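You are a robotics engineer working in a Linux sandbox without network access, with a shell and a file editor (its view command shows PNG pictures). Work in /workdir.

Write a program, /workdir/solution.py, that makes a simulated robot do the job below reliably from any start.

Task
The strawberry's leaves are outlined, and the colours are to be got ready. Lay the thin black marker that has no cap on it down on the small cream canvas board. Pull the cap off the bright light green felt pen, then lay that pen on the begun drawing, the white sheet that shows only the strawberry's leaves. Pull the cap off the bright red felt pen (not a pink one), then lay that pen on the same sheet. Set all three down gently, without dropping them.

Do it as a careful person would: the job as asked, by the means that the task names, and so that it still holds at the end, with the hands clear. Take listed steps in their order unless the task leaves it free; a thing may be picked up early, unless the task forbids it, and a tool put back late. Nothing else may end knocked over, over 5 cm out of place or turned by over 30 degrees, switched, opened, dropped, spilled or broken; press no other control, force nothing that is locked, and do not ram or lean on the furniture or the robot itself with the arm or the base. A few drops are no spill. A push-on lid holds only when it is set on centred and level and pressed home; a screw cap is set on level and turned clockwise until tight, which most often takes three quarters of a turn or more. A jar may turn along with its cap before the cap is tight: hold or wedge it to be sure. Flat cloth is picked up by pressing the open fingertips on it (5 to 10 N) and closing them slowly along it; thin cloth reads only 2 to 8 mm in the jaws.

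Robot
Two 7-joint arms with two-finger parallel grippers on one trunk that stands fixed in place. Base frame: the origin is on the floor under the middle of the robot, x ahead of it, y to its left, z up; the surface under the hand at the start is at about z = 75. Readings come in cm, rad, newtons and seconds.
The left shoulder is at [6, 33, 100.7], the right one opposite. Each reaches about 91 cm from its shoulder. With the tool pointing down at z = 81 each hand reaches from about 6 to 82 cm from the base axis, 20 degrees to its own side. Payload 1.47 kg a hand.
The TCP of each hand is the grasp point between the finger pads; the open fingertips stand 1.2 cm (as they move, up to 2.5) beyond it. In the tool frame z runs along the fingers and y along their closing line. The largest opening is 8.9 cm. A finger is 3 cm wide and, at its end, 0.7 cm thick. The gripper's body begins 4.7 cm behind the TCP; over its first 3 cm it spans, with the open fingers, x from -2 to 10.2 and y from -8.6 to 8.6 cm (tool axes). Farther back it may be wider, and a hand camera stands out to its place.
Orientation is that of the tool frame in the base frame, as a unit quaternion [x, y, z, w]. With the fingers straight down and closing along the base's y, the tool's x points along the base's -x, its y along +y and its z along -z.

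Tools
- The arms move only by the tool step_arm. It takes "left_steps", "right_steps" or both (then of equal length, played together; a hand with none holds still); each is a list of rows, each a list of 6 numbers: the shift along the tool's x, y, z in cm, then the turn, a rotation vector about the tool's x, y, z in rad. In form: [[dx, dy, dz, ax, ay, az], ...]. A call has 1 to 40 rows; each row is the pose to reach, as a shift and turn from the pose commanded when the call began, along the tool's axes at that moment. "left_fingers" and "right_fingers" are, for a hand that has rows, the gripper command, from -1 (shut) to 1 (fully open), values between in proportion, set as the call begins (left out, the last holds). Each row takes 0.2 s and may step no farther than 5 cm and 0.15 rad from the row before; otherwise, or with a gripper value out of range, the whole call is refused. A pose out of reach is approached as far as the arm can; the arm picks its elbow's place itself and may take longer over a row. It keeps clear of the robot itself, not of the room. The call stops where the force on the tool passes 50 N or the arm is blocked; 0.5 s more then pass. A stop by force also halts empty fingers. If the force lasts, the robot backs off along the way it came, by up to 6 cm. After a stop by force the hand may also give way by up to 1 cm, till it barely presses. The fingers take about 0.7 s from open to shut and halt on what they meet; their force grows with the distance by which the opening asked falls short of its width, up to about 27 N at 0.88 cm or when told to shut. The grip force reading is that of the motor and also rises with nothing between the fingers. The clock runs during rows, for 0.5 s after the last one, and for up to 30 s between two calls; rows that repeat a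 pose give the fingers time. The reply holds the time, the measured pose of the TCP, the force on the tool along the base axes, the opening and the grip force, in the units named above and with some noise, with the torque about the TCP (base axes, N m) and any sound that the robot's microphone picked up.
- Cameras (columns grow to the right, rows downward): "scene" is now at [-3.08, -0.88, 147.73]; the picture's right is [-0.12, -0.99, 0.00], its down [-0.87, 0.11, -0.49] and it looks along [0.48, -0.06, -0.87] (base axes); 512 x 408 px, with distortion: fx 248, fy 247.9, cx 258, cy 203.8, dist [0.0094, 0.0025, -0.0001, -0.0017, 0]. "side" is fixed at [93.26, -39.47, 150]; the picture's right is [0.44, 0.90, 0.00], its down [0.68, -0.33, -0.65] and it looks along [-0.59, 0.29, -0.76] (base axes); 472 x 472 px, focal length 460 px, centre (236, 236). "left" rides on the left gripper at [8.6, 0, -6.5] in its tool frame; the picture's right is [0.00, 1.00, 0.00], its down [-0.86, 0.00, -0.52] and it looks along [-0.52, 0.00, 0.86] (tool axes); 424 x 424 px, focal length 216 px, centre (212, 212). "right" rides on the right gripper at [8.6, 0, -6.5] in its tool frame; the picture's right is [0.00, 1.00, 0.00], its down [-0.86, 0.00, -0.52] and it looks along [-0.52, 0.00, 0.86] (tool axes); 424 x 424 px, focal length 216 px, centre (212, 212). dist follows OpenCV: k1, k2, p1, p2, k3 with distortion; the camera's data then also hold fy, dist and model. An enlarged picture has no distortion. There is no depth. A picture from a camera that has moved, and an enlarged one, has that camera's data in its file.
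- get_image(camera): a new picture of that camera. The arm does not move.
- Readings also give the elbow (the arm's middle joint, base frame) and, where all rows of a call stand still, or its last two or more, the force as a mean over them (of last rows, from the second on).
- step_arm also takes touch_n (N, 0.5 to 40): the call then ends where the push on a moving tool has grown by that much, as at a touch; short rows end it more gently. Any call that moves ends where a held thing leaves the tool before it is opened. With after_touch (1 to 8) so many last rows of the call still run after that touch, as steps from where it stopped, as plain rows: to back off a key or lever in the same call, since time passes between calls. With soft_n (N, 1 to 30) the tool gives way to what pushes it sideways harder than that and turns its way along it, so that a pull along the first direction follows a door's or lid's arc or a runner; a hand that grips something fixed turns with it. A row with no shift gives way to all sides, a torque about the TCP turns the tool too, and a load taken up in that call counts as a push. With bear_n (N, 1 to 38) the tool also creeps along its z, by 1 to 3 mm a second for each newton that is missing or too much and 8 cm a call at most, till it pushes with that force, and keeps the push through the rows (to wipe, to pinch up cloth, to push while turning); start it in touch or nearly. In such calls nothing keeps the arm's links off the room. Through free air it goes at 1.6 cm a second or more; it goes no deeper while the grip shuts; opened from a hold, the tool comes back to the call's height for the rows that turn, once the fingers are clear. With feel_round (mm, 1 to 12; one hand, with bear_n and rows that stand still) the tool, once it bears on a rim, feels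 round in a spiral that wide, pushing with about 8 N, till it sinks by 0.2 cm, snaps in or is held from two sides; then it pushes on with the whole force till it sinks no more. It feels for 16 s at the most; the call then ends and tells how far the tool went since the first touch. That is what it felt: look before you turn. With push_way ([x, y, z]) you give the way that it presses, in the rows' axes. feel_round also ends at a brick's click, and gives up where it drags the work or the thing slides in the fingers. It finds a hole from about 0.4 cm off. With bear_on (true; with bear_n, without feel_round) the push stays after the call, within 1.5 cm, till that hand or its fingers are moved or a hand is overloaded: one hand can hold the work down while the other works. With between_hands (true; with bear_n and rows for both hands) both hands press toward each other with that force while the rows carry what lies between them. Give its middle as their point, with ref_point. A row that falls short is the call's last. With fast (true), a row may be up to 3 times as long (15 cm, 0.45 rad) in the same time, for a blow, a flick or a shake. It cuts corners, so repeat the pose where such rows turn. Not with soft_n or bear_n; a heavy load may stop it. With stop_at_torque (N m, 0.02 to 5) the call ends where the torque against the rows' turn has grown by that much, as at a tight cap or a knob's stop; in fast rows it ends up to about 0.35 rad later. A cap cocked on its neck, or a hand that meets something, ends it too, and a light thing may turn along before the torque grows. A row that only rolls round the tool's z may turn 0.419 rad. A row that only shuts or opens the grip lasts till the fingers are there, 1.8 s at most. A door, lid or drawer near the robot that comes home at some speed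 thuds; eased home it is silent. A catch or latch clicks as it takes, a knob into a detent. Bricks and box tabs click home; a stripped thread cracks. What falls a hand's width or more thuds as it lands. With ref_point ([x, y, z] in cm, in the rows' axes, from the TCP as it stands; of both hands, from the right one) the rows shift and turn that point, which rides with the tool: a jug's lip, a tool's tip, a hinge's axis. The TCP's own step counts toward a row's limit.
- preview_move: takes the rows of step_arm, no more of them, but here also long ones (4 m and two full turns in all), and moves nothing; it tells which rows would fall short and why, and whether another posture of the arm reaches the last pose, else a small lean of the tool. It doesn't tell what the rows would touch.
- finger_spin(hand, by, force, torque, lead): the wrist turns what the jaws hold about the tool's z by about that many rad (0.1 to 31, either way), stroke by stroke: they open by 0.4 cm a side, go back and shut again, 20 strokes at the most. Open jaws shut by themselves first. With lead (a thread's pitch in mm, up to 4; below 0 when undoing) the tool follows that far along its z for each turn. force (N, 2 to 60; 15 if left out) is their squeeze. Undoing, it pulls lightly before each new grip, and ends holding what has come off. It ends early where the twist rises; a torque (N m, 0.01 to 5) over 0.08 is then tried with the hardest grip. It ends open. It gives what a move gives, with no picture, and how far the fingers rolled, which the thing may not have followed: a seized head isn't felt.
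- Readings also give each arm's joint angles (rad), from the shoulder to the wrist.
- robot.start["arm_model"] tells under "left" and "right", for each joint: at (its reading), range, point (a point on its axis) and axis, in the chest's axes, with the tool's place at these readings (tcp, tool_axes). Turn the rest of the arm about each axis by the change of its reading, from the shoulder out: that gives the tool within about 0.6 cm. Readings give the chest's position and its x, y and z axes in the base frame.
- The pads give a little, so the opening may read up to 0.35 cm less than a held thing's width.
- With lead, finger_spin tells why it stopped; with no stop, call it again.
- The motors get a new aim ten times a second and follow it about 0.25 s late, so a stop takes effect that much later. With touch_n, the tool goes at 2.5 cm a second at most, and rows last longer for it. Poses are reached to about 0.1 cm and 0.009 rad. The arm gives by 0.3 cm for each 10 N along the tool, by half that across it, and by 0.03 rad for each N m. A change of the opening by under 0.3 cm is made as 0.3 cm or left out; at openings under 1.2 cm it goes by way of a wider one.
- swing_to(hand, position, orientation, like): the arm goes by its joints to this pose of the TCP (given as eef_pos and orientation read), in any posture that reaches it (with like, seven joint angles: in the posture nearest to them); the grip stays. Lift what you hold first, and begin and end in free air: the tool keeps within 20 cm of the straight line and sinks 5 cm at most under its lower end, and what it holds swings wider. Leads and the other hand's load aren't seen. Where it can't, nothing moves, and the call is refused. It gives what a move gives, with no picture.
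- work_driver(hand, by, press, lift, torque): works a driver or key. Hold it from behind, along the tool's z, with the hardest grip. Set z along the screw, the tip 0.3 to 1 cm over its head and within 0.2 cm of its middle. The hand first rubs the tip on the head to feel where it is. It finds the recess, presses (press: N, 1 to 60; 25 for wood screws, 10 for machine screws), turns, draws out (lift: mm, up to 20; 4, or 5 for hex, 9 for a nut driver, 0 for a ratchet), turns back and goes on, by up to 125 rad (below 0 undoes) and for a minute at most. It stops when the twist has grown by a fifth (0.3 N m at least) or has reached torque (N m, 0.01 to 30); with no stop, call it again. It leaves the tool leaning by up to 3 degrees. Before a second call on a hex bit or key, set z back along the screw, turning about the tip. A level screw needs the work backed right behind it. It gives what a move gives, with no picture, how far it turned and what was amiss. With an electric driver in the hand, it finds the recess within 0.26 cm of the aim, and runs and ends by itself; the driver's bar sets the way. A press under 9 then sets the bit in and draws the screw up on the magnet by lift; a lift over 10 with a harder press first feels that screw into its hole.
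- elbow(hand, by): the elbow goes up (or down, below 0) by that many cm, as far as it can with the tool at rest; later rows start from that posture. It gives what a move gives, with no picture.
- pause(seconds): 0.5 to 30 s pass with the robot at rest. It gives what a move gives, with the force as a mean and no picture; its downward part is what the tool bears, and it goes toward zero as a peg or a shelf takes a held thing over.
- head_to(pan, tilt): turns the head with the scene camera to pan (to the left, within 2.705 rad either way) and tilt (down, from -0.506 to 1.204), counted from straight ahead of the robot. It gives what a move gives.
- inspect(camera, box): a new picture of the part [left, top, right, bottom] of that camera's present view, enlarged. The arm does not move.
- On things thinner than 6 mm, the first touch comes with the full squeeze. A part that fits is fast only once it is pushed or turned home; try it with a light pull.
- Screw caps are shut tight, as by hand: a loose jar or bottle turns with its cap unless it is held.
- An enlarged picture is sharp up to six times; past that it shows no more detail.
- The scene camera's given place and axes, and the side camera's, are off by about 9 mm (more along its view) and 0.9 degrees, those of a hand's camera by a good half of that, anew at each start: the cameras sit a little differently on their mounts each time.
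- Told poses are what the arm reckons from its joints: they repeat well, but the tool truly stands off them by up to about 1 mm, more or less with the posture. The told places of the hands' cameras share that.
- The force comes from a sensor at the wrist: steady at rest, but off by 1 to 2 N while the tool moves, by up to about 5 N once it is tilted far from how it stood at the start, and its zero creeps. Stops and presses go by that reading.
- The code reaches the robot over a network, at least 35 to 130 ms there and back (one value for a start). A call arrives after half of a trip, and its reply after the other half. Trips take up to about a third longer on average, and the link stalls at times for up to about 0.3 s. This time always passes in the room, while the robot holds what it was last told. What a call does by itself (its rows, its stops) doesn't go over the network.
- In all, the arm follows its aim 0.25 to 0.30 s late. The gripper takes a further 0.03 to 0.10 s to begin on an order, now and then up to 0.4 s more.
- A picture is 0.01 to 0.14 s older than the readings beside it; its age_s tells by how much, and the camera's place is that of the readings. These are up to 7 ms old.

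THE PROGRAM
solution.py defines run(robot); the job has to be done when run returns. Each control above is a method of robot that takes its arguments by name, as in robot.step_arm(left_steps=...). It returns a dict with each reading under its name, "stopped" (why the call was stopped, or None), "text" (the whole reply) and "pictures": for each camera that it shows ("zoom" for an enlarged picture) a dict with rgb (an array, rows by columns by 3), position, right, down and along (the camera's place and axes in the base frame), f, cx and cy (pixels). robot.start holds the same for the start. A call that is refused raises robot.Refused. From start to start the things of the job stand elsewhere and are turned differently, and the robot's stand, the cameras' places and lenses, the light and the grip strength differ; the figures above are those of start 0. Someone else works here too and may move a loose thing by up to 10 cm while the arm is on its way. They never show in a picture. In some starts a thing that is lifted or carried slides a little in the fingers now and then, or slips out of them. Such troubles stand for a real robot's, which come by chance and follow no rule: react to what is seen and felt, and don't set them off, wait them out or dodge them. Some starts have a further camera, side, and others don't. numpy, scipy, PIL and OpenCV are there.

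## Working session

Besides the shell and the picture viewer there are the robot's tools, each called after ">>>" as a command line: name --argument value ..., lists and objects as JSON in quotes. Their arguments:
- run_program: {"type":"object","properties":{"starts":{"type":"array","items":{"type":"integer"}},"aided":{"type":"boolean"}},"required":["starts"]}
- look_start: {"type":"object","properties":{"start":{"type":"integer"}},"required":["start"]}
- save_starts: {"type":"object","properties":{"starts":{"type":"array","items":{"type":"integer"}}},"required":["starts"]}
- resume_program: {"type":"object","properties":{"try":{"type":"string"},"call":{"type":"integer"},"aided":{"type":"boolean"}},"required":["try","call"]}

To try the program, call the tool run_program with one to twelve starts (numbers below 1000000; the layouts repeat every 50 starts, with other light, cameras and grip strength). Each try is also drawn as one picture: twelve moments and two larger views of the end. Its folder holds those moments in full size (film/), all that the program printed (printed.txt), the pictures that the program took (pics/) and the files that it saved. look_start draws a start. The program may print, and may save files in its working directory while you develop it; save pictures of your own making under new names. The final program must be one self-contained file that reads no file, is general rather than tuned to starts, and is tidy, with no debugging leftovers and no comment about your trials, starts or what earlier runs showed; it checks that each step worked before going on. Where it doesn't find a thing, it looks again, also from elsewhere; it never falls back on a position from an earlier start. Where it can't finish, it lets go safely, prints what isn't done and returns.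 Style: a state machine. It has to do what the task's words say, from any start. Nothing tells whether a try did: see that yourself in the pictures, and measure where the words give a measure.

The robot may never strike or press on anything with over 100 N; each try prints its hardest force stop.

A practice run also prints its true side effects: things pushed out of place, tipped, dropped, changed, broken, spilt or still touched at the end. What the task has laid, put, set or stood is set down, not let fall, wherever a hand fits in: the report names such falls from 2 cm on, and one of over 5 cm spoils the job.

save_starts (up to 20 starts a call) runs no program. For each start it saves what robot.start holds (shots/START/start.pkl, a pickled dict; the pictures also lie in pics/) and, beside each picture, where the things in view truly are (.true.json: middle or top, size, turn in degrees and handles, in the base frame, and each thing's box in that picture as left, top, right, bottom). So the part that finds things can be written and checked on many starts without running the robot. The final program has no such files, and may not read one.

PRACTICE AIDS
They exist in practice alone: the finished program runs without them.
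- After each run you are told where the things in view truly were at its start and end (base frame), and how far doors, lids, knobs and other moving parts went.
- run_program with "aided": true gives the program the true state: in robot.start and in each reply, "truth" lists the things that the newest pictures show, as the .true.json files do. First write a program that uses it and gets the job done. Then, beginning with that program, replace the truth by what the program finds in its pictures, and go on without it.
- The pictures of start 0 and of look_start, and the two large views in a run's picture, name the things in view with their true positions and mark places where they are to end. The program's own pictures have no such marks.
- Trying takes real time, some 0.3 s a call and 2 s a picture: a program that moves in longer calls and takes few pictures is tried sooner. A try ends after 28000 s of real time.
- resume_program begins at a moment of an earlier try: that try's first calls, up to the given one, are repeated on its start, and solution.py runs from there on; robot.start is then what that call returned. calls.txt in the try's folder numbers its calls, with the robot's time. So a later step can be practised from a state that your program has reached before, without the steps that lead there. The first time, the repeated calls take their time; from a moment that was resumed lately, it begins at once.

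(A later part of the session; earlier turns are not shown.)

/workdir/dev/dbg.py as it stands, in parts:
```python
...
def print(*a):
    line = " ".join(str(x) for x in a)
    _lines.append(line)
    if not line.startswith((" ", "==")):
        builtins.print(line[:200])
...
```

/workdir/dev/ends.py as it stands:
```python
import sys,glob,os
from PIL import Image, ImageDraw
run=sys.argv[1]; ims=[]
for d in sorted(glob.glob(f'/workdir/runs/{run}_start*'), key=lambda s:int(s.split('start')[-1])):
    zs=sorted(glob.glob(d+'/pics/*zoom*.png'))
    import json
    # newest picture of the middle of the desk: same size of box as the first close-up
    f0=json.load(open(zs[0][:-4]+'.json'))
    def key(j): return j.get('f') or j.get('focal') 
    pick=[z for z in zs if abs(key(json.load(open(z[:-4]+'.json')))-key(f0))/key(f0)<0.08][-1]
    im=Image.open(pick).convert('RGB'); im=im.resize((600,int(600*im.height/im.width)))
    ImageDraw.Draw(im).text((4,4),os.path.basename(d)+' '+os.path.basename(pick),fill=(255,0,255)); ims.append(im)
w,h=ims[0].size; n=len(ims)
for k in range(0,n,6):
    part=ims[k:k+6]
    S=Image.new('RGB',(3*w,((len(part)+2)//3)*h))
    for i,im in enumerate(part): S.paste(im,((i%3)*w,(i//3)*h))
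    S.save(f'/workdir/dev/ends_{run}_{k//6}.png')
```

View /workdir/dev/ends_018_0.png

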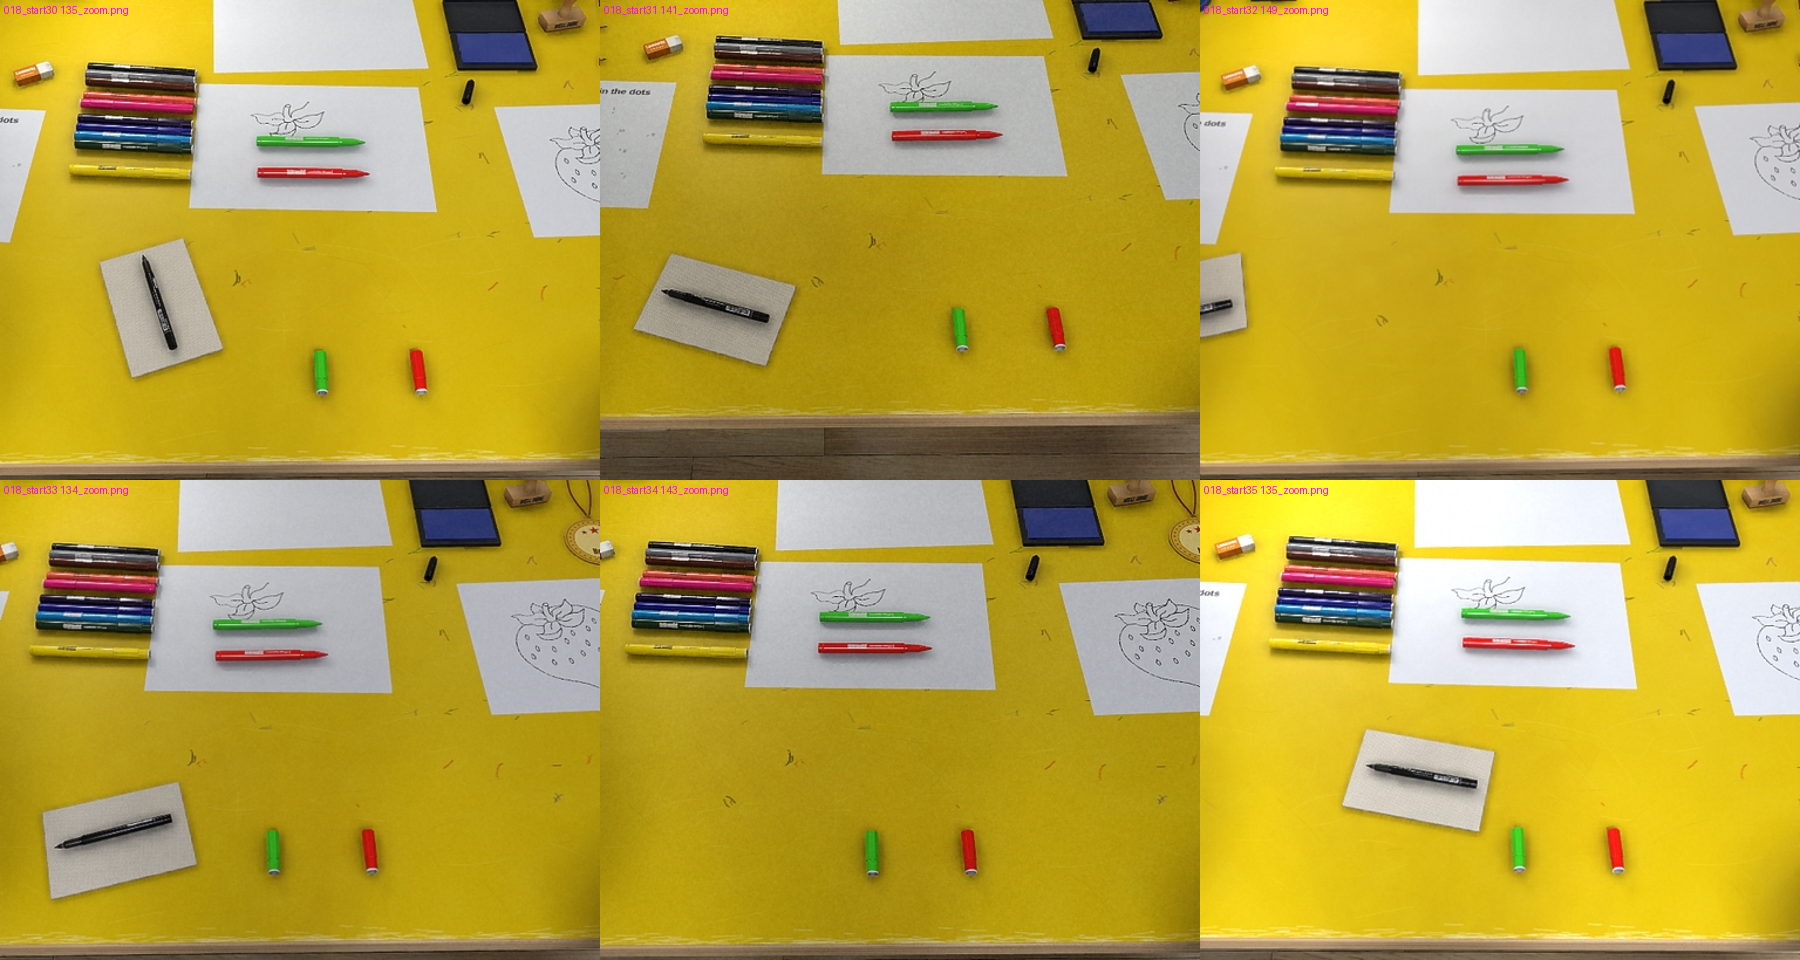

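View /workdir/dev/ends_018_1.png

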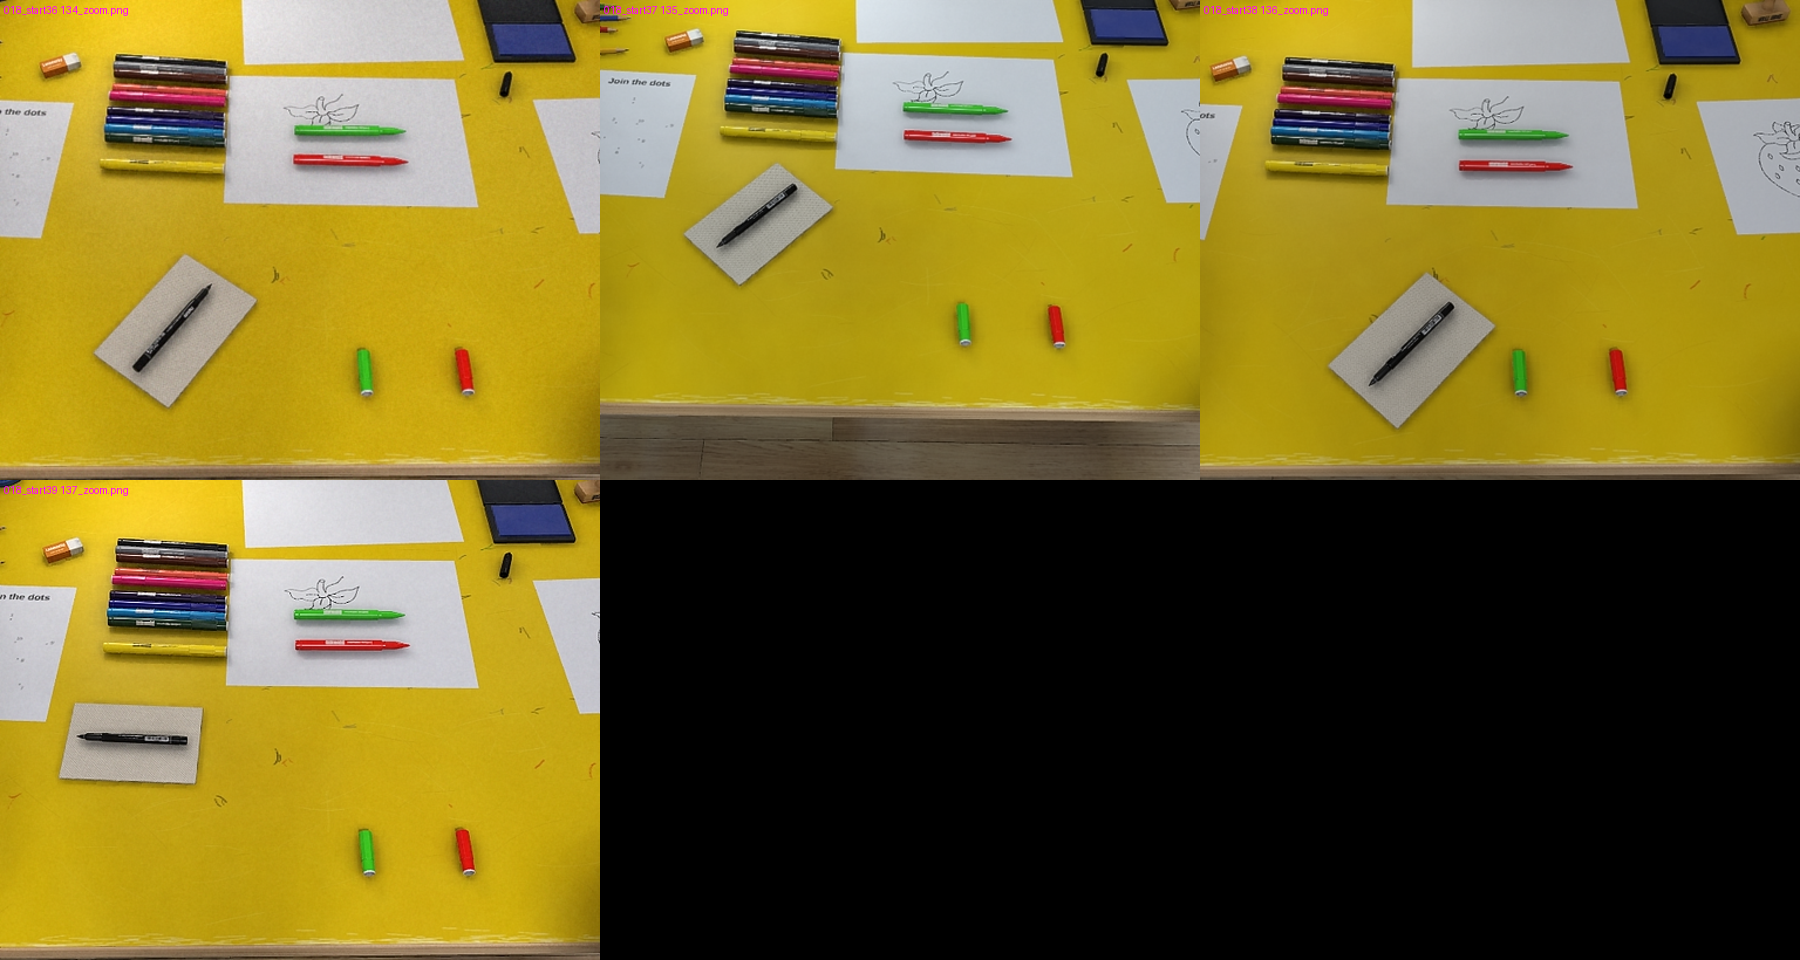

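>>> run_program --starts '[40,41,42,43,44,45,46,47,48,49]'

```text
start 40: the program ran to its end; ended at 213 s after 106 calls; force stops 0; side effects: none; picture: runs/019_start40/film.png
truly, at the start (base frame, cm): fine marker middle [65.4, -17.6, 75.5], turned 142.0 degrees; canvas board middle [31.1, 20.6, 75.2], turned -141.0 degrees; lime felt pen middle [36.0, -12.0, 75.6], turned -90.0 degrees; begun strawberry drawing middle [62.1, -12.6, 75.0], its own corners [[52.0, 2.5, 75.0], [51.2, -27.2, 75.0], [72.2, -27.7, 75.0], [73.0, 2.0, 75.0]], 100% lying open; felt pen middle [36.0, -22.0, 75.6], turned -90.0 degrees; felt pen middle [57.1, 10.5, 75.6], turned -3.0 degrees; felt pen cap middle [30.3, -22.0, 75.6], turned -90.0 degrees; felt pen cap middle [56.8, 4.7, 75.6], turned -3.0 degrees; forest felt pen middle [61.2, 10.3, 75.6], turned -4.0 degrees; sky felt pen middle [62.6, 10.5, 75.6], turned -4.0 degrees; forest felt pen cap middle [60.8, 4.6, 75.6], turned -4.0 degrees; navy felt pen middle [64.0, 10.5, 75.6], turned 86.0 degrees; sky felt pen cap middle [62.2, 4.8, 75.6], turned -4.0 degrees; strawberry colouring page middle [58.5, -52.5, 75.0], its own corners [[47.5, -38.0, 75.0], [48.5, -67.7, 75.0], [69.5, -67.0, 75.0], [68.5, -37.3, 75.0]], 100% lying open; navy felt pen cap middle [63.5, 4.7, 75.6], turned 86.0 degrees; felt pen middle [65.5, 10.5, 75.6], turned -4.0 degrees
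truly, at the end (base frame, cm): fine marker middle [31.0, 20.6, 75.9], turned 130.0 degrees; canvas board middle [31.1, 20.6, 75.2], turned -141.0 degrees; lime felt pen middle [62.3, -13.1, 75.7], turned -1.0 degrees; begun strawberry drawing middle [62.1, -12.6, 75.0], its own corners [[52.0, 2.5, 75.0], [51.2, -27.2, 75.0], [72.2, -27.7, 75.0], [73.0, 2.0, 75.0]], 100% lying open; felt pen middle [57.4, -13.1, 75.7], turned -1.0 degrees; strawberry colouring page middle [58.5, -52.5, 75.0], its own corners [[47.5, -38.0, 75.0], [48.5, -67.7, 75.0], [69.5, -67.0, 75.0], [68.5, -37.3, 75.0]], 100% lying open; pencil sketch of cherries middle [58.5, 48.5, 75.0], its own corners [[47.5, 55.1, 75.0], [48.5, 40.4, 75.0], [69.5, 41.8, 75.0], [68.5, 56.6, 75.0]], 100% lying open; ruler middle [64.0, 63.5, 75.1], turned -2.0 degrees; felt pen cap middle [30.3, -22.1, 75.6], turned -90.0 degrees; dot-to-dot sheet middle [58.0, 30.0, 75.0], its own corners [[47.9, 37.9, 75.0], [47.1, 23.2, 75.0], [68.1, 22.0, 75.0], [68.9, 36.8, 75.0]], 100% lying open; paint dish middle [66.5, -80.0, 77.3], turned -90.0 degrees
truly, parts that move: left table drawer slides from 0 (shut) to 320 (open) mm: 0 at the start, 0 to 0 on the way, 0 at the end
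Done: the marker lies on the board and both uncapped pens lie on the drawing.

start 41: the program ran to its end; ended at 207 s after 106 calls; force stops 0; side effects: none; picture: runs/019_start41/film.png
truly, at the start (base frame, cm): fine marker middle [65.4, -12.6, 75.5], turned 142.0 degrees; canvas board middle [28.8, 3.7, 75.2], turned 85.0 degrees; lime felt pen middle [36.0, -7.0, 75.6], turned -90.0 degrees; begun strawberry drawing middle [62.1, -7.6, 75.0], its own corners [[52.0, 7.5, 75.0], [51.2, -22.2, 75.0], [72.2, -22.7, 75.0], [73.0, 7.0, 75.0]], 100% lying open; felt pen middle [36.0, -17.0, 75.6], turned -90.0 degrees; felt pen middle [57.1, 15.5, 75.6], turned -3.0 degrees; felt pen cap middle [56.8, 9.7, 75.6], turned -3.0 degrees; forest felt pen middle [61.2, 15.3, 75.6], turned -4.0 degrees; forest felt pen cap middle [60.8, 9.6, 75.6], turned -4.0 degrees; sky felt pen middle [62.6, 15.5, 75.6], turned -4.0 degrees; sky felt pen cap middle [62.2, 9.8, 75.6], turned -4.0 degrees; felt pen cap middle [30.3, -17.0, 75.6], turned -90.0 degrees; navy felt pen middle [64.0, 15.5, 75.6], turned 86.0 degrees; navy felt pen cap middle [63.5, 9.7, 75.6], turned 86.0 degrees; felt pen cap middle [65.1, 9.7, 75.6], turned -4.0 degrees; felt pen middle [65.5, 15.5, 75.6], turned -4.0 degrees
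truly, at the end (base frame, cm): fine marker middle [29.2, 3.8, 75.9], turned 175.0 degrees; canvas board middle [28.8, 3.7, 75.2], turned 85.0 degrees; lime felt pen middle [62.7, -8.5, 75.7], turned -2.0 degrees; begun strawberry drawing middle [62.1, -7.6, 75.0], its own corners [[52.0, 7.6, 75.0], [51.2, -22.1, 75.0], [72.2, -22.7, 75.0], [73.0, 7.0, 75.0]], 100% lying open; felt pen middle [57.7, -8.2, 75.7], turned -2.0 degrees; pencil sketch of cherries middle [58.5, 53.5, 75.0], its own corners [[47.5, 60.1, 75.0], [48.6, 45.4, 75.0], [69.5, 46.8, 75.0], [68.5, 61.6, 75.0]], 100% lying open; strawberry colouring page middle [58.5, -47.5, 75.0], its own corners [[47.5, -33.0, 75.0], [48.5, -62.7, 75.0], [69.5, -62.0, 75.0], [68.5, -32.3, 75.0]], 100% lying open; ruler middle [64.0, 68.5, 75.1], turned -2.0 degrees; dot-to-dot sheet middle [58.0, 35.0, 75.0], its own corners [[47.9, 42.9, 75.0], [47.1, 28.2, 75.0], [68.1, 27.0, 75.0], [68.9, 41.8, 75.0]], 100% lying open; paint dish middle [66.5, -75.0, 77.3], turned -90.0 degrees
Done: the marker lies on the board and both uncapped pens lie on the drawing.

start 42: the program ran to its end; ended at 229 s after 113 calls; force stops 0; side effects: none; picture: runs/019_start42/film.png
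truly, at the start (base frame, cm): fine marker middle [70.4, -17.6, 75.5], turned 142.0 degrees; canvas board middle [48.5, 7.7, 75.2], turned 102.0 degrees; lime felt pen middle [41.0, -12.0, 75.6], turned -90.0 degrees; begun strawberry drawing middle [67.1, -12.6, 75.0], its own corners [[57.0, 2.5, 75.0], [56.2, -27.2, 75.0], [77.2, -27.7, 75.0], [78.0, 2.0, 75.0]], 100% lying open; felt pen middle [41.0, -22.0, 75.6], turned -90.0 degrees; felt pen cap middle [35.3, -22.0, 75.6], turned -90.0 degrees; felt pen cap middle [61.8, 4.7, 75.6], turned -3.0 degrees; felt pen middle [62.1, 10.5, 75.6], turned -3.0 degrees; forest felt pen cap middle [65.8, 4.6, 75.6], turned -4.0 degrees; forest felt pen middle [66.2, 10.3, 75.6], turned -4.0 degrees; lime felt pen cap middle [35.3, -12.0, 75.6], turned -90.0 degrees; sky felt pen cap middle [67.2, 4.8, 75.6], turned -4.0 degrees; sky felt pen middle [67.6, 10.5, 75.6], turned -4.0 degrees; navy felt pen cap middle [68.5, 4.7, 75.6], turned 86.0 degrees; navy felt pen middle [69.0, 10.5, 75.6], turned 86.0 degrees; felt pen cap middle [70.1, 4.7, 75.6], turned -4.0 degrees
truly, at the end (base frame, cm): fine marker middle [48.6, 7.6, 75.9], turned -168.0 degrees; canvas board middle [48.5, 7.7, 75.2], turned 102.0 degrees; lime felt pen middle [67.7, -14.0, 75.7], turned -3.0 degrees; begun strawberry drawing middle [67.1, -12.6, 75.0], its own corners [[56.9, 2.4, 75.0], [56.4, -27.3, 75.0], [77.4, -27.7, 75.0], [77.9, 2.0, 75.0]], 100% lying open; felt pen middle [62.8, -13.8, 75.7], turned -3.0 degrees; strawberry colouring page middle [63.5, -52.5, 75.0], its own corners [[52.5, -38.0, 75.0], [53.5, -67.7, 75.0], [74.5, -67.0, 75.0], [73.5, -37.3, 75.0]], 100% lying open; pencil sketch of cherries middle [63.5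, 48.5, 75.0], its own corners [[52.5, 55.1, 75.0], [53.5, 40.4, 75.0], [74.5, 41.8, 75.0], [73.5, 56.6, 75.0]], 100% lying open; felt pen cap middle [35.3, -22.1, 75.6], turned -90.0 degrees; ruler middle [69.0, 63.5, 75.1], turned -2.0 degrees
truly, parts that move: left table drawer slides from 0 (shut) to 320 (open) mm: 0 at the start, 0 to 0 on the way, 0 at the end; ink pad lid turns from 0 (shut) to 180 (open) degrees: 180 at the start, 180 to 180 on the way, 180 at the end
Done: the marker lies on the board and both uncapped pens lie on the drawing.

start 43: the program ran to its end; ended at 234 s after 123 calls; force stops 0; side effects: none; picture: runs/019_start43/film.png
truly, at the start (base frame, cm): fine marker middle [65.4, -7.6, 75.5], turned 142.0 degrees; canvas board middle [28.6, 33.6, 75.2], turned 115.0 degrees; lime felt pen middle [36.0, -2.0, 75.6], turned -90.0 degrees; begun strawberry drawing middle [62.1, -2.6, 75.0], its own corners [[52.0, 12.5, 75.0], [51.2, -17.2, 75.0], [72.2, -17.7, 75.0], [73.0, 12.0, 75.0]], 100% lying open; felt pen middle [36.0, -12.0, 75.6], turned -90.0 degrees; fine marker cap middle [70.8, -24.2, 75.7], turned 70.0 degrees; felt pen cap middle [30.3, -12.0, 75.6], turned -90.0 degrees; lime felt pen cap middle [30.3, -2.0, 75.6], turned -90.0 degrees; felt pen middle [57.1, 20.5, 75.6], turned -3.0 degrees; felt pen cap middle [56.8, 14.7, 75.6], turned -3.0 degrees; strawberry colouring page middle [58.5, -42.5, 75.0], its own corners [[47.5, -28.0, 75.0], [48.5, -57.7, 75.0], [69.5, -57.0, 75.0], [68.5, -27.3, 75.0]], 100% lying open; forest felt pen middle [61.2, 20.3, 75.6], turned -4.0 degrees; forest felt pen cap middle [60.8, 14.6, 75.6], turned -4.0 degrees; sky felt pen middle [62.6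, 20.5, 75.6], turned -4.0 degrees; sky felt pen cap middle [62.2, 14.8, 75.6], turned -4.0 degrees; ink pad middle [78.9, -29.0, 75.6], turned -90.0 degrees
truly, at the end (base frame, cm): fine marker middle [28.5, 33.8, 75.9], turned -155.0 degrees; canvas board middle [28.6, 33.6, 75.2], turned 115.0 degrees; lime felt pen middle [62.7, -3.6, 75.7], turned -3.0 degrees; begun strawberry drawing middle [62.1, -2.6, 75.0], its own corners [[52.0, 12.5, 75.0], [51.2, -17.2, 75.0], [72.2, -17.7, 75.0], [73.0, 12.0, 75.0]], 100% lying open; felt pen middle [57.8, -3.3, 75.7], turned -3.0 degrees; pencil sketch of cherries middle [58.5, 58.5, 75.0], its own corners [[47.5, 65.1, 75.0], [48.6, 50.4, 75.0], [69.5, 51.8, 75.0], [68.5, 66.6, 75.0]], 100% lying open; strawberry colouring page middle [58.5, -42.5, 75.0], its own corners [[47.5, -28.0, 75.0], [48.5, -57.7, 75.0], [69.5, -57.0, 75.0], [68.5, -27.3, 75.0]], 100% lying open; dot-to-dot sheet middle [58.0, 40.0, 75.0], its own corners [[47.9, 47.9, 75.0], [47.1, 33.2, 75.0], [68.1, 32.0, 75.0], [68.9, 46.8, 75.0]], 100% lying open; ruler middle [64.0, 73.5, 75.1], turned -2.0 degrees; paint dish middle [66.5, -70.0, 77.3], turned -90.0 degrees; pencil middle [71.9, 50.7, 75.4], turned 4.0 degrees
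truly, parts that move: ink pad lid turns from 0 (shut) to 180 (open) degrees: 180 at the start, 180 to 180 on the way, 180 at the end
Done: the marker lies on the board and both uncapped pens lie on the drawing.

start 44: the program ran to its end; ended at 224 s after 122 calls; force stops 0; side effects: none; picture: runs/019_start44/film.png
truly, at the start (base frame, cm): fine marker middle [65.4, -12.6, 75.5], turned 142.0 degrees; canvas board middle [36.9, 31.8, 75.2], turned -172.0 degrees; lime felt pen middle [36.0, -7.0, 75.6], turned -90.0 degrees; begun strawberry drawing middle [62.1, -7.6, 75.0], its own corners [[52.0, 7.5, 75.0], [51.2, -22.2, 75.0], [72.2, -22.7, 75.0], [73.0, 7.0, 75.0]], 100% lying open; felt pen middle [36.0, -17.0, 75.6], turned -90.0 degrees; felt pen cap middle [56.8, 9.7, 75.6], turned -3.0 degrees; felt pen middle [57.1, 15.5, 75.6], turned -3.0 degrees; forest felt pen cap middle [60.8, 9.6, 75.6], turned -4.0 degrees; forest felt pen middle [61.2, 15.3, 75.6], turned -4.0 degrees; sky felt pen cap middle [62.2, 9.8, 75.6], turned -4.0 degrees; felt pen cap middle [30.3, -17.0, 75.6], turned -90.0 degrees; sky felt pen middle [62.6, 15.5, 75.6], turned -4.0 degrees; navy felt pen cap middle [63.5, 9.7, 75.6], turned 86.0 degrees; navy felt pen middle [64.0, 15.5, 75.6], turned 86.0 degrees; felt pen cap middle [65.1, 9.7, 75.6], turned -4.0 degrees; felt pen middle [65.5, 15.5, 75.6], turned -4.0 degrees
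truly, at the end (base frame, cm): fine marker middle [37.4, 29.1, 75.9], turned 99.0 degrees; canvas board middle [36.9, 31.8, 75.2], turned -172.0 degrees; lime felt pen middle [61.1, -8.0, 75.7], turned -1.0 degrees; begun strawberry drawing middle [62.1, -7.6, 75.0], its own corners [[52.0, 7.5, 75.0], [51.2, -22.2, 75.0], [72.2, -22.7, 75.0], [73.0, 7.0, 75.0]], 100% lying open; felt pen middle [56.6, -8.2, 75.7], turned -2.0 degrees; pencil sketch of cherries middle [58.5, 53.5, 75.0], its own corners [[47.5, 60.1, 75.0], [48.6, 45.4, 75.0], [69.5, 46.8, 75.0], [68.5, 61.6, 75.0]], 100% lying open; strawberry colouring page middle [58.5, -47.5, 75.0], its own corners [[47.5, -33.0, 75.0], [48.5, -62.7, 75.0], [69.5, -62.0, 75.0], [68.5, -32.3, 75.0]], 100% lying open; ruler middle [64.0, 68.5, 75.1], turned -2.0 degrees; dot-to-dot sheet middle [58.0, 35.0, 75.0], its own corners [[47.9, 42.9, 75.0], [47.1, 28.2, 75.0], [68.1, 27.0, 75.0], [68.9, 41.8, 75.0]], 100% lying open; paint dish middle [66.5, -75.0, 77.3], turned -90.0 degrees
truly, parts that move: ink pad lid turns from 0 (shut) to 180 (open) degrees: 180 at the start, 180 to 180 on the way, 180 at the end
Done: the marker lies on the board and both uncapped pens lie on the drawing.

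start 45: the program ran to its end; ended at 254 s after 143 calls; force stops 0; side effects: none; picture: runs/019_start45/film.png
truly, at the start (base frame, cm): fine marker middle [65.4, -12.6, 75.5], turned 142.0 degrees; canvas board middle [29.9, 33.6, 75.2], turned 42.0 degrees; lime felt pen middle [36.0, -7.0, 75.6], turned -90.0 degrees; begun strawberry drawing middle [62.1, -7.6, 75.0], its own corners [[52.0, 7.5, 75.0], [51.2, -22.2, 75.0], [72.2, -22.7, 75.0], [73.0, 7.0, 75.0]], 100% lying open; felt pen middle [36.0, -17.0, 75.6], turned -90.0 degrees; magenta felt pen cap middle [68.6, 20.2, 75.6], turned -5.0 degrees; sky felt pen middle [62.6, 15.5, 75.6], turned -4.0 degrees; forest felt pen middle [61.2, 15.3, 75.6], turned -4.0 degrees; navy felt pen middle [64.0, 15.5, 75.6], turned 86.0 degrees; felt pen middle [65.5, 15.5, 75.6], turned -4.0 degrees; felt pen middle [57.1, 15.5, 75.6], turned -3.0 degrees; dot-to-dot sheet middle [58.0, 35.0, 75.0], its own corners [[47.9, 42.9, 75.0], [47.1, 28.2, 75.0], [68.1, 27.0, 75.0], [68.9, 41.8, 75.0]], 100% lying open; salmon felt pen middle [69.6, 15.2, 75.6], turned -5.0 degrees; magenta felt pen middle [68.1, 14.5, 75.6], turned -5.0 degrees; eraser middle [74.5, 29.5, 75.6], turned -65.0 degrees; felt pen middle [72.3, 15.3, 75.6], turned -5.0 degrees
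truly, at the end (base frame, cm): fine marker middle [29.9, 33.5, 75.9], turned 132.0 degrees; canvas board middle [29.9, 33.6, 75.2], turned 42.0 degrees; lime felt pen middle [61.4, -7.8, 75.7], turned -1.0 degrees; begun strawberry drawing middle [62.1, -7.6, 75.0], its own corners [[52.0, 7.5, 75.0], [51.2, -22.2, 75.0], [72.2, -22.7, 75.0], [73.0, 7.0, 75.0]], 100% lying open; felt pen middle [56.6, -7.9, 75.7], turned -1.0 degrees; pencil sketch of cherries middle [58.5, 53.5, 75.0], its own corners [[47.5, 60.1, 75.0], [48.6, 45.4, 75.0], [69.5, 46.8, 75.0], [68.5, 61.6, 75.0]], 100% lying open; strawberry colouring page middle [58.5, -47.5, 75.0], its own corners [[47.5, -33.0, 75.0], [48.5, -62.7, 75.0], [69.5, -62.0, 75.0], [68.5, -32.3, 75.0]], 100% lying open; ruler middle [64.0, 68.5, 75.1], turned -2.0 degrees; dot-to-dot sheet middle [58.0, 35.0, 75.0], its own corners [[47.9, 42.9, 75.0], [47.1, 28.2, 75.0], [68.1, 27.0, 75.0], [68.9, 41.8, 75.0]], 100% lying open; paint dish middle [66.5, -75.0, 77.3], turned -90.0 degrees
Done: the marker lies on the board and both uncapped pens lie on the drawing.

start 46: the program ran to its end; ended at 246 s after 137 calls; force stops 0; side effects: none; picture: runs/019_start46/film.png
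truly, at the start (base frame, cm): fine marker middle [65.4, -12.6, 75.5], turned 142.0 degrees; canvas board middle [31.2, 36.4, 75.2], turned 170.0 degrees; lime felt pen middle [36.0, -7.0, 75.6], turned -90.0 degrees; begun strawberry drawing middle [62.1, -7.6, 75.0], its own corners [[52.0, 7.5, 75.0], [51.2, -22.2, 75.0], [72.2, -22.7, 75.0], [73.0, 7.0, 75.0]], 100% lying open; felt pen middle [36.0, -17.0, 75.6], turned -90.0 degrees; felt pen middle [57.1, 15.5, 75.6], turned -3.0 degrees; forest felt pen middle [61.2, 15.3, 75.6], turned -4.0 degrees; felt pen cap middle [56.8, 9.7, 75.6], turned -3.0 degrees; sky felt pen middle [62.6, 15.5, 75.6], turned -4.0 degrees; navy felt pen middle [64.0, 15.5, 75.6], turned 86.0 degrees; dot-to-dot sheet middle [58.0, 35.0, 75.0], its own corners [[47.9, 42.9, 75.0], [47.1, 28.2, 75.0], [68.1, 27.0, 75.0], [68.9, 41.8, 75.0]], 100% lying open; forest felt pen cap middle [60.8, 9.6, 75.6], turned -4.0 degrees; felt pen middle [65.5, 15.5, 75.6], turned -4.0 degrees; sky felt pen cap middle [62.2, 9.8, 75.6], turned -4.0 degrees; navy felt pen cap middle [63.5, 9.7, 75.6], turned 86.0 degrees; magenta felt pen cap middle [68.6, 20.2, 75.6], turned -5.0 degrees
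truly, at the end (base frame, cm): fine marker middle [31.0, 36.0, 75.9], turned 80.0 degrees; canvas board middle [31.2, 36.4, 75.2], turned 170.0 degrees; lime felt pen middle [62.6, -8.0, 75.7], turned -1.0 degrees; begun strawberry drawing middle [62.1, -7.6, 75.0], its own corners [[52.0, 7.5, 75.0], [51.2, -22.2, 75.0], [72.2, -22.7, 75.0], [73.0, 7.0, 75.0]], 100% lying open; felt pen middle [57.4, -7.7, 75.7], turned -1.0 degrees; pencil sketch of cherries middle [58.5, 53.5, 75.0], its own corners [[47.5, 60.1, 75.0], [48.6, 45.4, 75.0], [69.5, 46.8, 75.0], [68.5, 61.6, 75.0]], 100% lying open; strawberry colouring page middle [58.5, -47.5, 75.0], its own corners [[47.5, -33.0, 75.0], [48.5, -62.7, 75.0], [69.5, -62.0, 75.0], [68.5, -32.3, 75.0]], 100% lying open; ruler middle [64.0, 68.5, 75.1], turned -2.0 degrees; dot-to-dot sheet middle [58.0, 35.0, 75.0], its own corners [[47.9, 42.9, 75.0], [47.1, 28.2, 75.0], [68.1, 27.0, 75.0], [68.9, 41.8, 75.0]], 100% lying open; paint dish middle [66.5, -75.0, 77.3], turned -90.0 degrees
Done: the marker lies on the board and both uncapped pens lie on the drawing.

start 47: the program ran to its end; ended at 211 s after 107 calls; force stops 0; side effects: none; picture: runs/019_start47/film.png
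truly, at the start (base frame, cm): fine marker middle [65.4, -12.6, 75.5], turned 142.0 degrees; canvas board middle [32.5, 14.3, 75.2], turned 48.0 degrees; lime felt pen middle [36.0, -7.0, 75.6], turned -90.0 degrees; begun strawberry drawing middle [62.1, -7.6, 75.0], its own corners [[52.0, 7.5, 75.0], [51.2, -22.2, 75.0], [72.2, -22.7, 75.0], [73.0, 7.0, 75.0]], 100% lying open; felt pen middle [36.0, -17.0, 75.6], turned -90.0 degrees; felt pen middle [57.1, 15.5, 75.6], turned -3.0 degrees; felt pen cap middle [56.8, 9.7, 75.6], turned -3.0 degrees; forest felt pen middle [61.2, 15.3, 75.6], turned -4.0 degrees; forest felt pen cap middle [60.8, 9.6, 75.6], turned -4.0 degrees; felt pen cap middle [30.3, -17.0, 75.6], turned -90.0 degrees; sky felt pen middle [62.6, 15.5, 75.6], turned -4.0 degrees; sky felt pen cap middle [62.2, 9.8, 75.6], turned -4.0 degrees; navy felt pen middle [64.0, 15.5, 75.6], turned 86.0 degrees; navy felt pen cap middle [63.5, 9.7, 75.6], turned 86.0 degrees; felt pen middle [65.5, 15.5, 75.6], turned -4.0 degrees; felt pen cap middle [65.1, 9.7, 75.6], turned -4.0 degrees
truly, at the end (base frame, cm): fine marker middle [32.6, 14.3, 75.9], turned 138.0 degrees; canvas board middle [32.5, 14.3, 75.2], turned 48.0 degrees; lime felt pen middle [62.3, -8.3, 75.7], turned -2.0 degrees; begun strawberry drawing middle [62.1, -7.6, 75.0], its own corners [[52.0, 7.5, 75.0], [51.2, -22.2, 75.0], [72.2, -22.7, 75.0], [73.0, 7.0, 75.0]], 100% lying open; felt pen middle [57.4, -8.1, 75.7], turned -3.0 degrees; pencil sketch of cherries middle [58.5, 53.5, 75.0], its own corners [[47.5, 60.1, 75.0], [48.6, 45.4, 75.0], [69.5, 46.8, 75.0], [68.5, 61.6, 75.0]], 100% lying open; strawberry colouring page middle [58.5, -47.5, 75.0], its own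 corners [[47.5, -33.0, 75.0], [48.5, -62.7, 75.0], [69.5, -62.0, 75.0], [68.5, -32.3, 75.0]], 100% lying open; ruler middle [64.0, 68.5, 75.1], turned -2.0 degrees; dot-to-dot sheet middle [58.0, 35.0, 75.0], its own corners [[47.9, 42.9, 75.0], [47.1, 28.2, 75.0], [68.1, 27.0, 75.0], [68.9, 41.8, 75.0]], 100% lying open; paint dish middle [66.5, -75.0, 77.3], turned -90.0 degrees
truly, parts that move: ink pad lid turns from 0 (shut) to 180 (open) degrees: 180 at the start, 180 to 180 on the way, 180 at the end
Done: the marker lies on the board and both uncapped pens lie on the drawing.

start 48: the program ran to its end; ended at 216 s after 109 calls; force stops 0; side effects: none; picture: runs/019_start48/film.png
truly, at the start (base frame, cm): fine marker middle [65.4, -17.6, 75.5], turned 142.0 degrees; canvas board middle [26.4, 8.3, 75.2], turned -73.0 degrees; lime felt pen middle [36.0, -12.0, 75.6], turned -90.0 degrees; begun strawberry drawing middle [62.1, -12.6, 75.0], its own corners [[52.0, 2.5, 75.0], [51.2, -27.2, 75.0], [72.2, -27.7, 75.0], [73.0, 2.0, 75.0]], 100% lying open; felt pen middle [36.0, -22.0, 75.6], turned -90.0 degrees; felt pen cap middle [56.8, 4.7, 75.6], turned -3.0 degrees; felt pen middle [57.1, 10.5, 75.6], turned -3.0 degrees; forest felt pen cap middle [60.8, 4.6, 75.6], turned -4.0 degrees; felt pen cap middle [30.3, -22.0, 75.6], turned -90.0 degrees; sky felt pen cap middle [62.2, 4.8, 75.6], turned -4.0 degrees; forest felt pen middle [61.2, 10.3, 75.6], turned -4.0 degrees; navy felt pen cap middle [63.5, 4.7, 75.6], turned 86.0 degrees; sky felt pen middle [62.6, 10.5, 75.6], turned -4.0 degrees; felt pen cap middle [65.1, 4.7, 75.6], turned -4.0 degrees; navy felt pen middle [64.0, 10.5, 75.6], turned 86.0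 degrees; felt pen middle [65.5, 10.5, 75.6], turned -4.0 degrees
truly, at the end (base frame, cm): fine marker middle [26.3, 8.4, 75.9], turned -162.0 degrees; canvas board middle [26.4, 8.3, 75.2], turned -73.0 degrees; lime felt pen middle [62.4, -13.0, 75.7], turned -2.0 degrees; begun strawberry drawing middle [62.1, -12.6, 75.0], its own corners [[52.0, 2.5, 75.0], [51.3, -27.2, 75.0], [72.3, -27.7, 75.0], [73.0, 2.0, 75.0]], 100% lying open; felt pen middle [57.3, -12.8, 75.7], turned -2.0 degrees; strawberry colouring page middle [58.5, -52.5, 75.0], its own corners [[47.5, -38.0, 75.0], [48.5, -67.7, 75.0], [69.5, -67.0, 75.0], [68.5, -37.3, 75.0]], 100% lying open; pencil sketch of cherries middle [58.5, 48.5, 75.0], its own corners [[47.5, 55.1, 75.0], [48.5, 40.4, 75.0], [69.5, 41.8, 75.0], [68.5, 56.6, 75.0]], 100% lying open; ruler middle [64.0, 63.5, 75.1], turned -2.0 degrees; felt pen cap middle [30.3, -22.0, 75.6], turned -89.0 degrees; dot-to-dot sheet middle [58.0, 30.0, 75.0], its own corners [[47.9, 37.9, 75.0], [47.1, 23.2, 75.0], [68.1, 22.0, 75.0], [68.9, 36.8, 75.0]], 100% lying open; paint dish middle [66.5, -80.0, 77.3], turned -90.0 degrees
Done: the marker lies on the board and both uncapped pens lie on the drawing.

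start 49: the program ran to its end; ended at 221 s after 111 calls; force stops 0; side effects: none; picture: runs/019_start49/film.png
truly, at the start (base frame, cm): fine marker middle [70.4, -17.6, 75.5], turned 142.0 degrees; canvas board middle [44.8, 3.3, 75.2], turned 61.0 degrees; lime felt pen middle [41.1, -12.0, 75.6], turned -90.0 degrees; begun strawberry drawing middle [67.1, -12.6, 75.0], its own corners [[57.0, 2.5, 75.0], [56.3, -27.1, 75.0], [77.2, -27.7, 75.0], [78.0, 2.0, 75.0]], 100% lying open; felt pen middle [41.1, -22.0, 75.6], turned -90.0 degrees; felt pen cap middle [35.3, -22.0, 75.6], turned -90.0 degrees; felt pen middle [62.1, 10.5, 75.6], turned -3.0 degrees; felt pen cap middle [61.8, 4.7, 75.6], turned -3.0 degrees; forest felt pen cap middle [65.8, 4.6, 75.6], turned -4.0 degrees; forest felt pen middle [66.2, 10.3, 75.6], turned -4.0 degrees; lime felt pen cap middle [35.3, -12.0, 75.6], turned -90.0 degrees; sky felt pen cap middle [67.2, 4.8, 75.6], turned -4.0 degrees; sky felt pen middle [67.6, 10.5, 75.6], turned -4.0 degrees; navy felt pen cap middle [68.5, 4.7, 75.6], turned 86.0 degrees; navy felt pen middle [69.0, 10.5, 75.6], turned 86.0 degrees; felt pen cap middle [70.1, 4.7, 75.6], turned -4.0 degrees
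truly, at the end (base frame, cm): fine marker middle [45.0, 3.1, 75.9], turned 151.0 degrees; canvas board middle [44.8, 3.3, 75.2], turned 61.0 degrees; lime felt pen middle [66.2, -12.8, 75.7], turned -2.0 degrees; begun strawberry drawing middle [67.2, -12.6, 75.0], its own corners [[57.0, 2.5, 75.0], [56.3, -27.2, 75.0], [77.3, -27.7, 75.0], [78.0, 2.0, 75.0]], 100% lying open; felt pen middle [61.4, -13.0, 75.7], turned -2.0 degrees; right table drawer middle [48.7, -45.0, 65.5], slid to 0.0 (shut 0.0, open 32.0); strawberry colouring page middle [63.5, -52.5, 75.0], its own corners [[52.5, -38.0, 75.0], [53.5, -67.7, 75.0], [74.5, -67.0, 75.0], [73.5, -37.3, 75.0]], 100% lying open; pencil sketch of cherries middle [63.5, 48.5, 75.0], its own corners [[52.5, 55.1, 75.0], [53.5, 40.4, 75.0], [74.5, 41.9, 75.0], [73.5, 56.6, 75.0]], 100% lying open; ruler middle [69.0, 63.5, 75.1], turned -2.0 degrees; felt pen cap middle [35.4, -21.6, 75.6], turned -90.0 degrees
truly, parts that move: left table drawer slides from 0 (shut) to 320 (open) mm: 0 at the start, 0 to 0 on the way, 0 at the end; right table drawer slides from 0 (shut) to 320 (open) mm: 0 at the start, 0 to 0 on the way, 0 at the end
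Done: the marker lies on the board and both uncapped pens lie on the drawing.
```

```bash
cd /workdir/runs; python3 /workdir/dev/ends.py 019; python3 - <<'E'
import glob, numpy as np
from PIL import Image, ImageDraw
ims=[]
for run,s in (('018',32),('018',34),('019',43),('019',44),('019',45),('019',46)):
    f=sorted(glob.glob(f'/workdir/runs/{run}_start{s}/film/*.png'))[-1]
    im=Image.open(f).convert('RGB'); w,h=im.size
    im=im.crop((int(.17*w),int(.33*h),int(.67*w),int(.75*h))).resize((600,402),Image.LANCZOS)
    ImageDraw.Draw(im).text((4,4),f'start {s} end',fill=(255,0,255)); ims.append(im)
S=Image.new('RGB',(1800,804))
for i,im in enumerate(ims): S.paste(im,((i%3)*600,(i//3)*402))
S.save('/workdir/dev/ends_far.png')
D={40:((31,20.6,130),(31.1,20.6,-141)),41:((29.2,3.8,175),(28.8,3.7,85)),42:((48.6,7.6,-168),(48.5,7.7,102)),43:((28.5,33.8,-155),(28.6,33.6,115)),44:((37.4,29.1,99),(36.9,31.8,-172)),45:((29.9,33.5,132),(29.9,33.6,42)),46:((31,36,80),(31.2,36.4,170)),47:((32.6,14.3,138),(32.5,14.3,48)),48:((26.3,8.4,-162),(26.4,8.3,-73)),49:((45,3.1,151),(44.8,3.3,61))}
for s,(m,b) in D.items():
    a=np.radians(b[2]); u=np.array([np.cos(a),np.sin(a)]); v=np.array([-u[1],u[0]])
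    d=np.array(m[:2])-b[:2]; print(s, 'marker offset along/across the 15 x 10 board', np.round([d@u,d@v],1), 'rel. turn', (m[2]-b[2])%180)
E
cat 019_start4*/printed.txt | sort | uniq -c; cmp /workdir/solution.py 019_start49/solution.py && echo same file; grep -nE "open\(|pickle|truth|\.save|imwrite" /workdir/solution.py
```

```text
40 marker offset along/across the 15 x 10 board [ 0.1 -0.1] rel. turn 91
41 marker offset along/across the 15 x 10 board [ 0.1 -0.4] rel. turn 90
42 marker offset along/across the 15 x 10 board [-0.1 -0.1] rel. turn 90
43 marker offset along/across the 15 x 10 board [0.2 0. ] rel. turn 90
44 marker offset along/across the 15 x 10 board [-0.1  2.7] rel. turn 91
45 marker offset along/across the 15 x 10 board [-0.1 -0.1] rel. turn 90
46 marker offset along/across the 15 x 10 board [0.1 0.4] rel. turn 90
47 marker offset along/across the 15 x 10 board [ 0.1 -0.1] rel. turn 90
48 marker offset along/across the 15 x 10 board [-0.1 -0.1] rel. turn 91
49 marker offset along/across the 15 x 10 board [-0.1 -0.3] rel. turn 90
     10 Done: the marker lies on the board and both uncapped pens lie on the drawing.
same file
```

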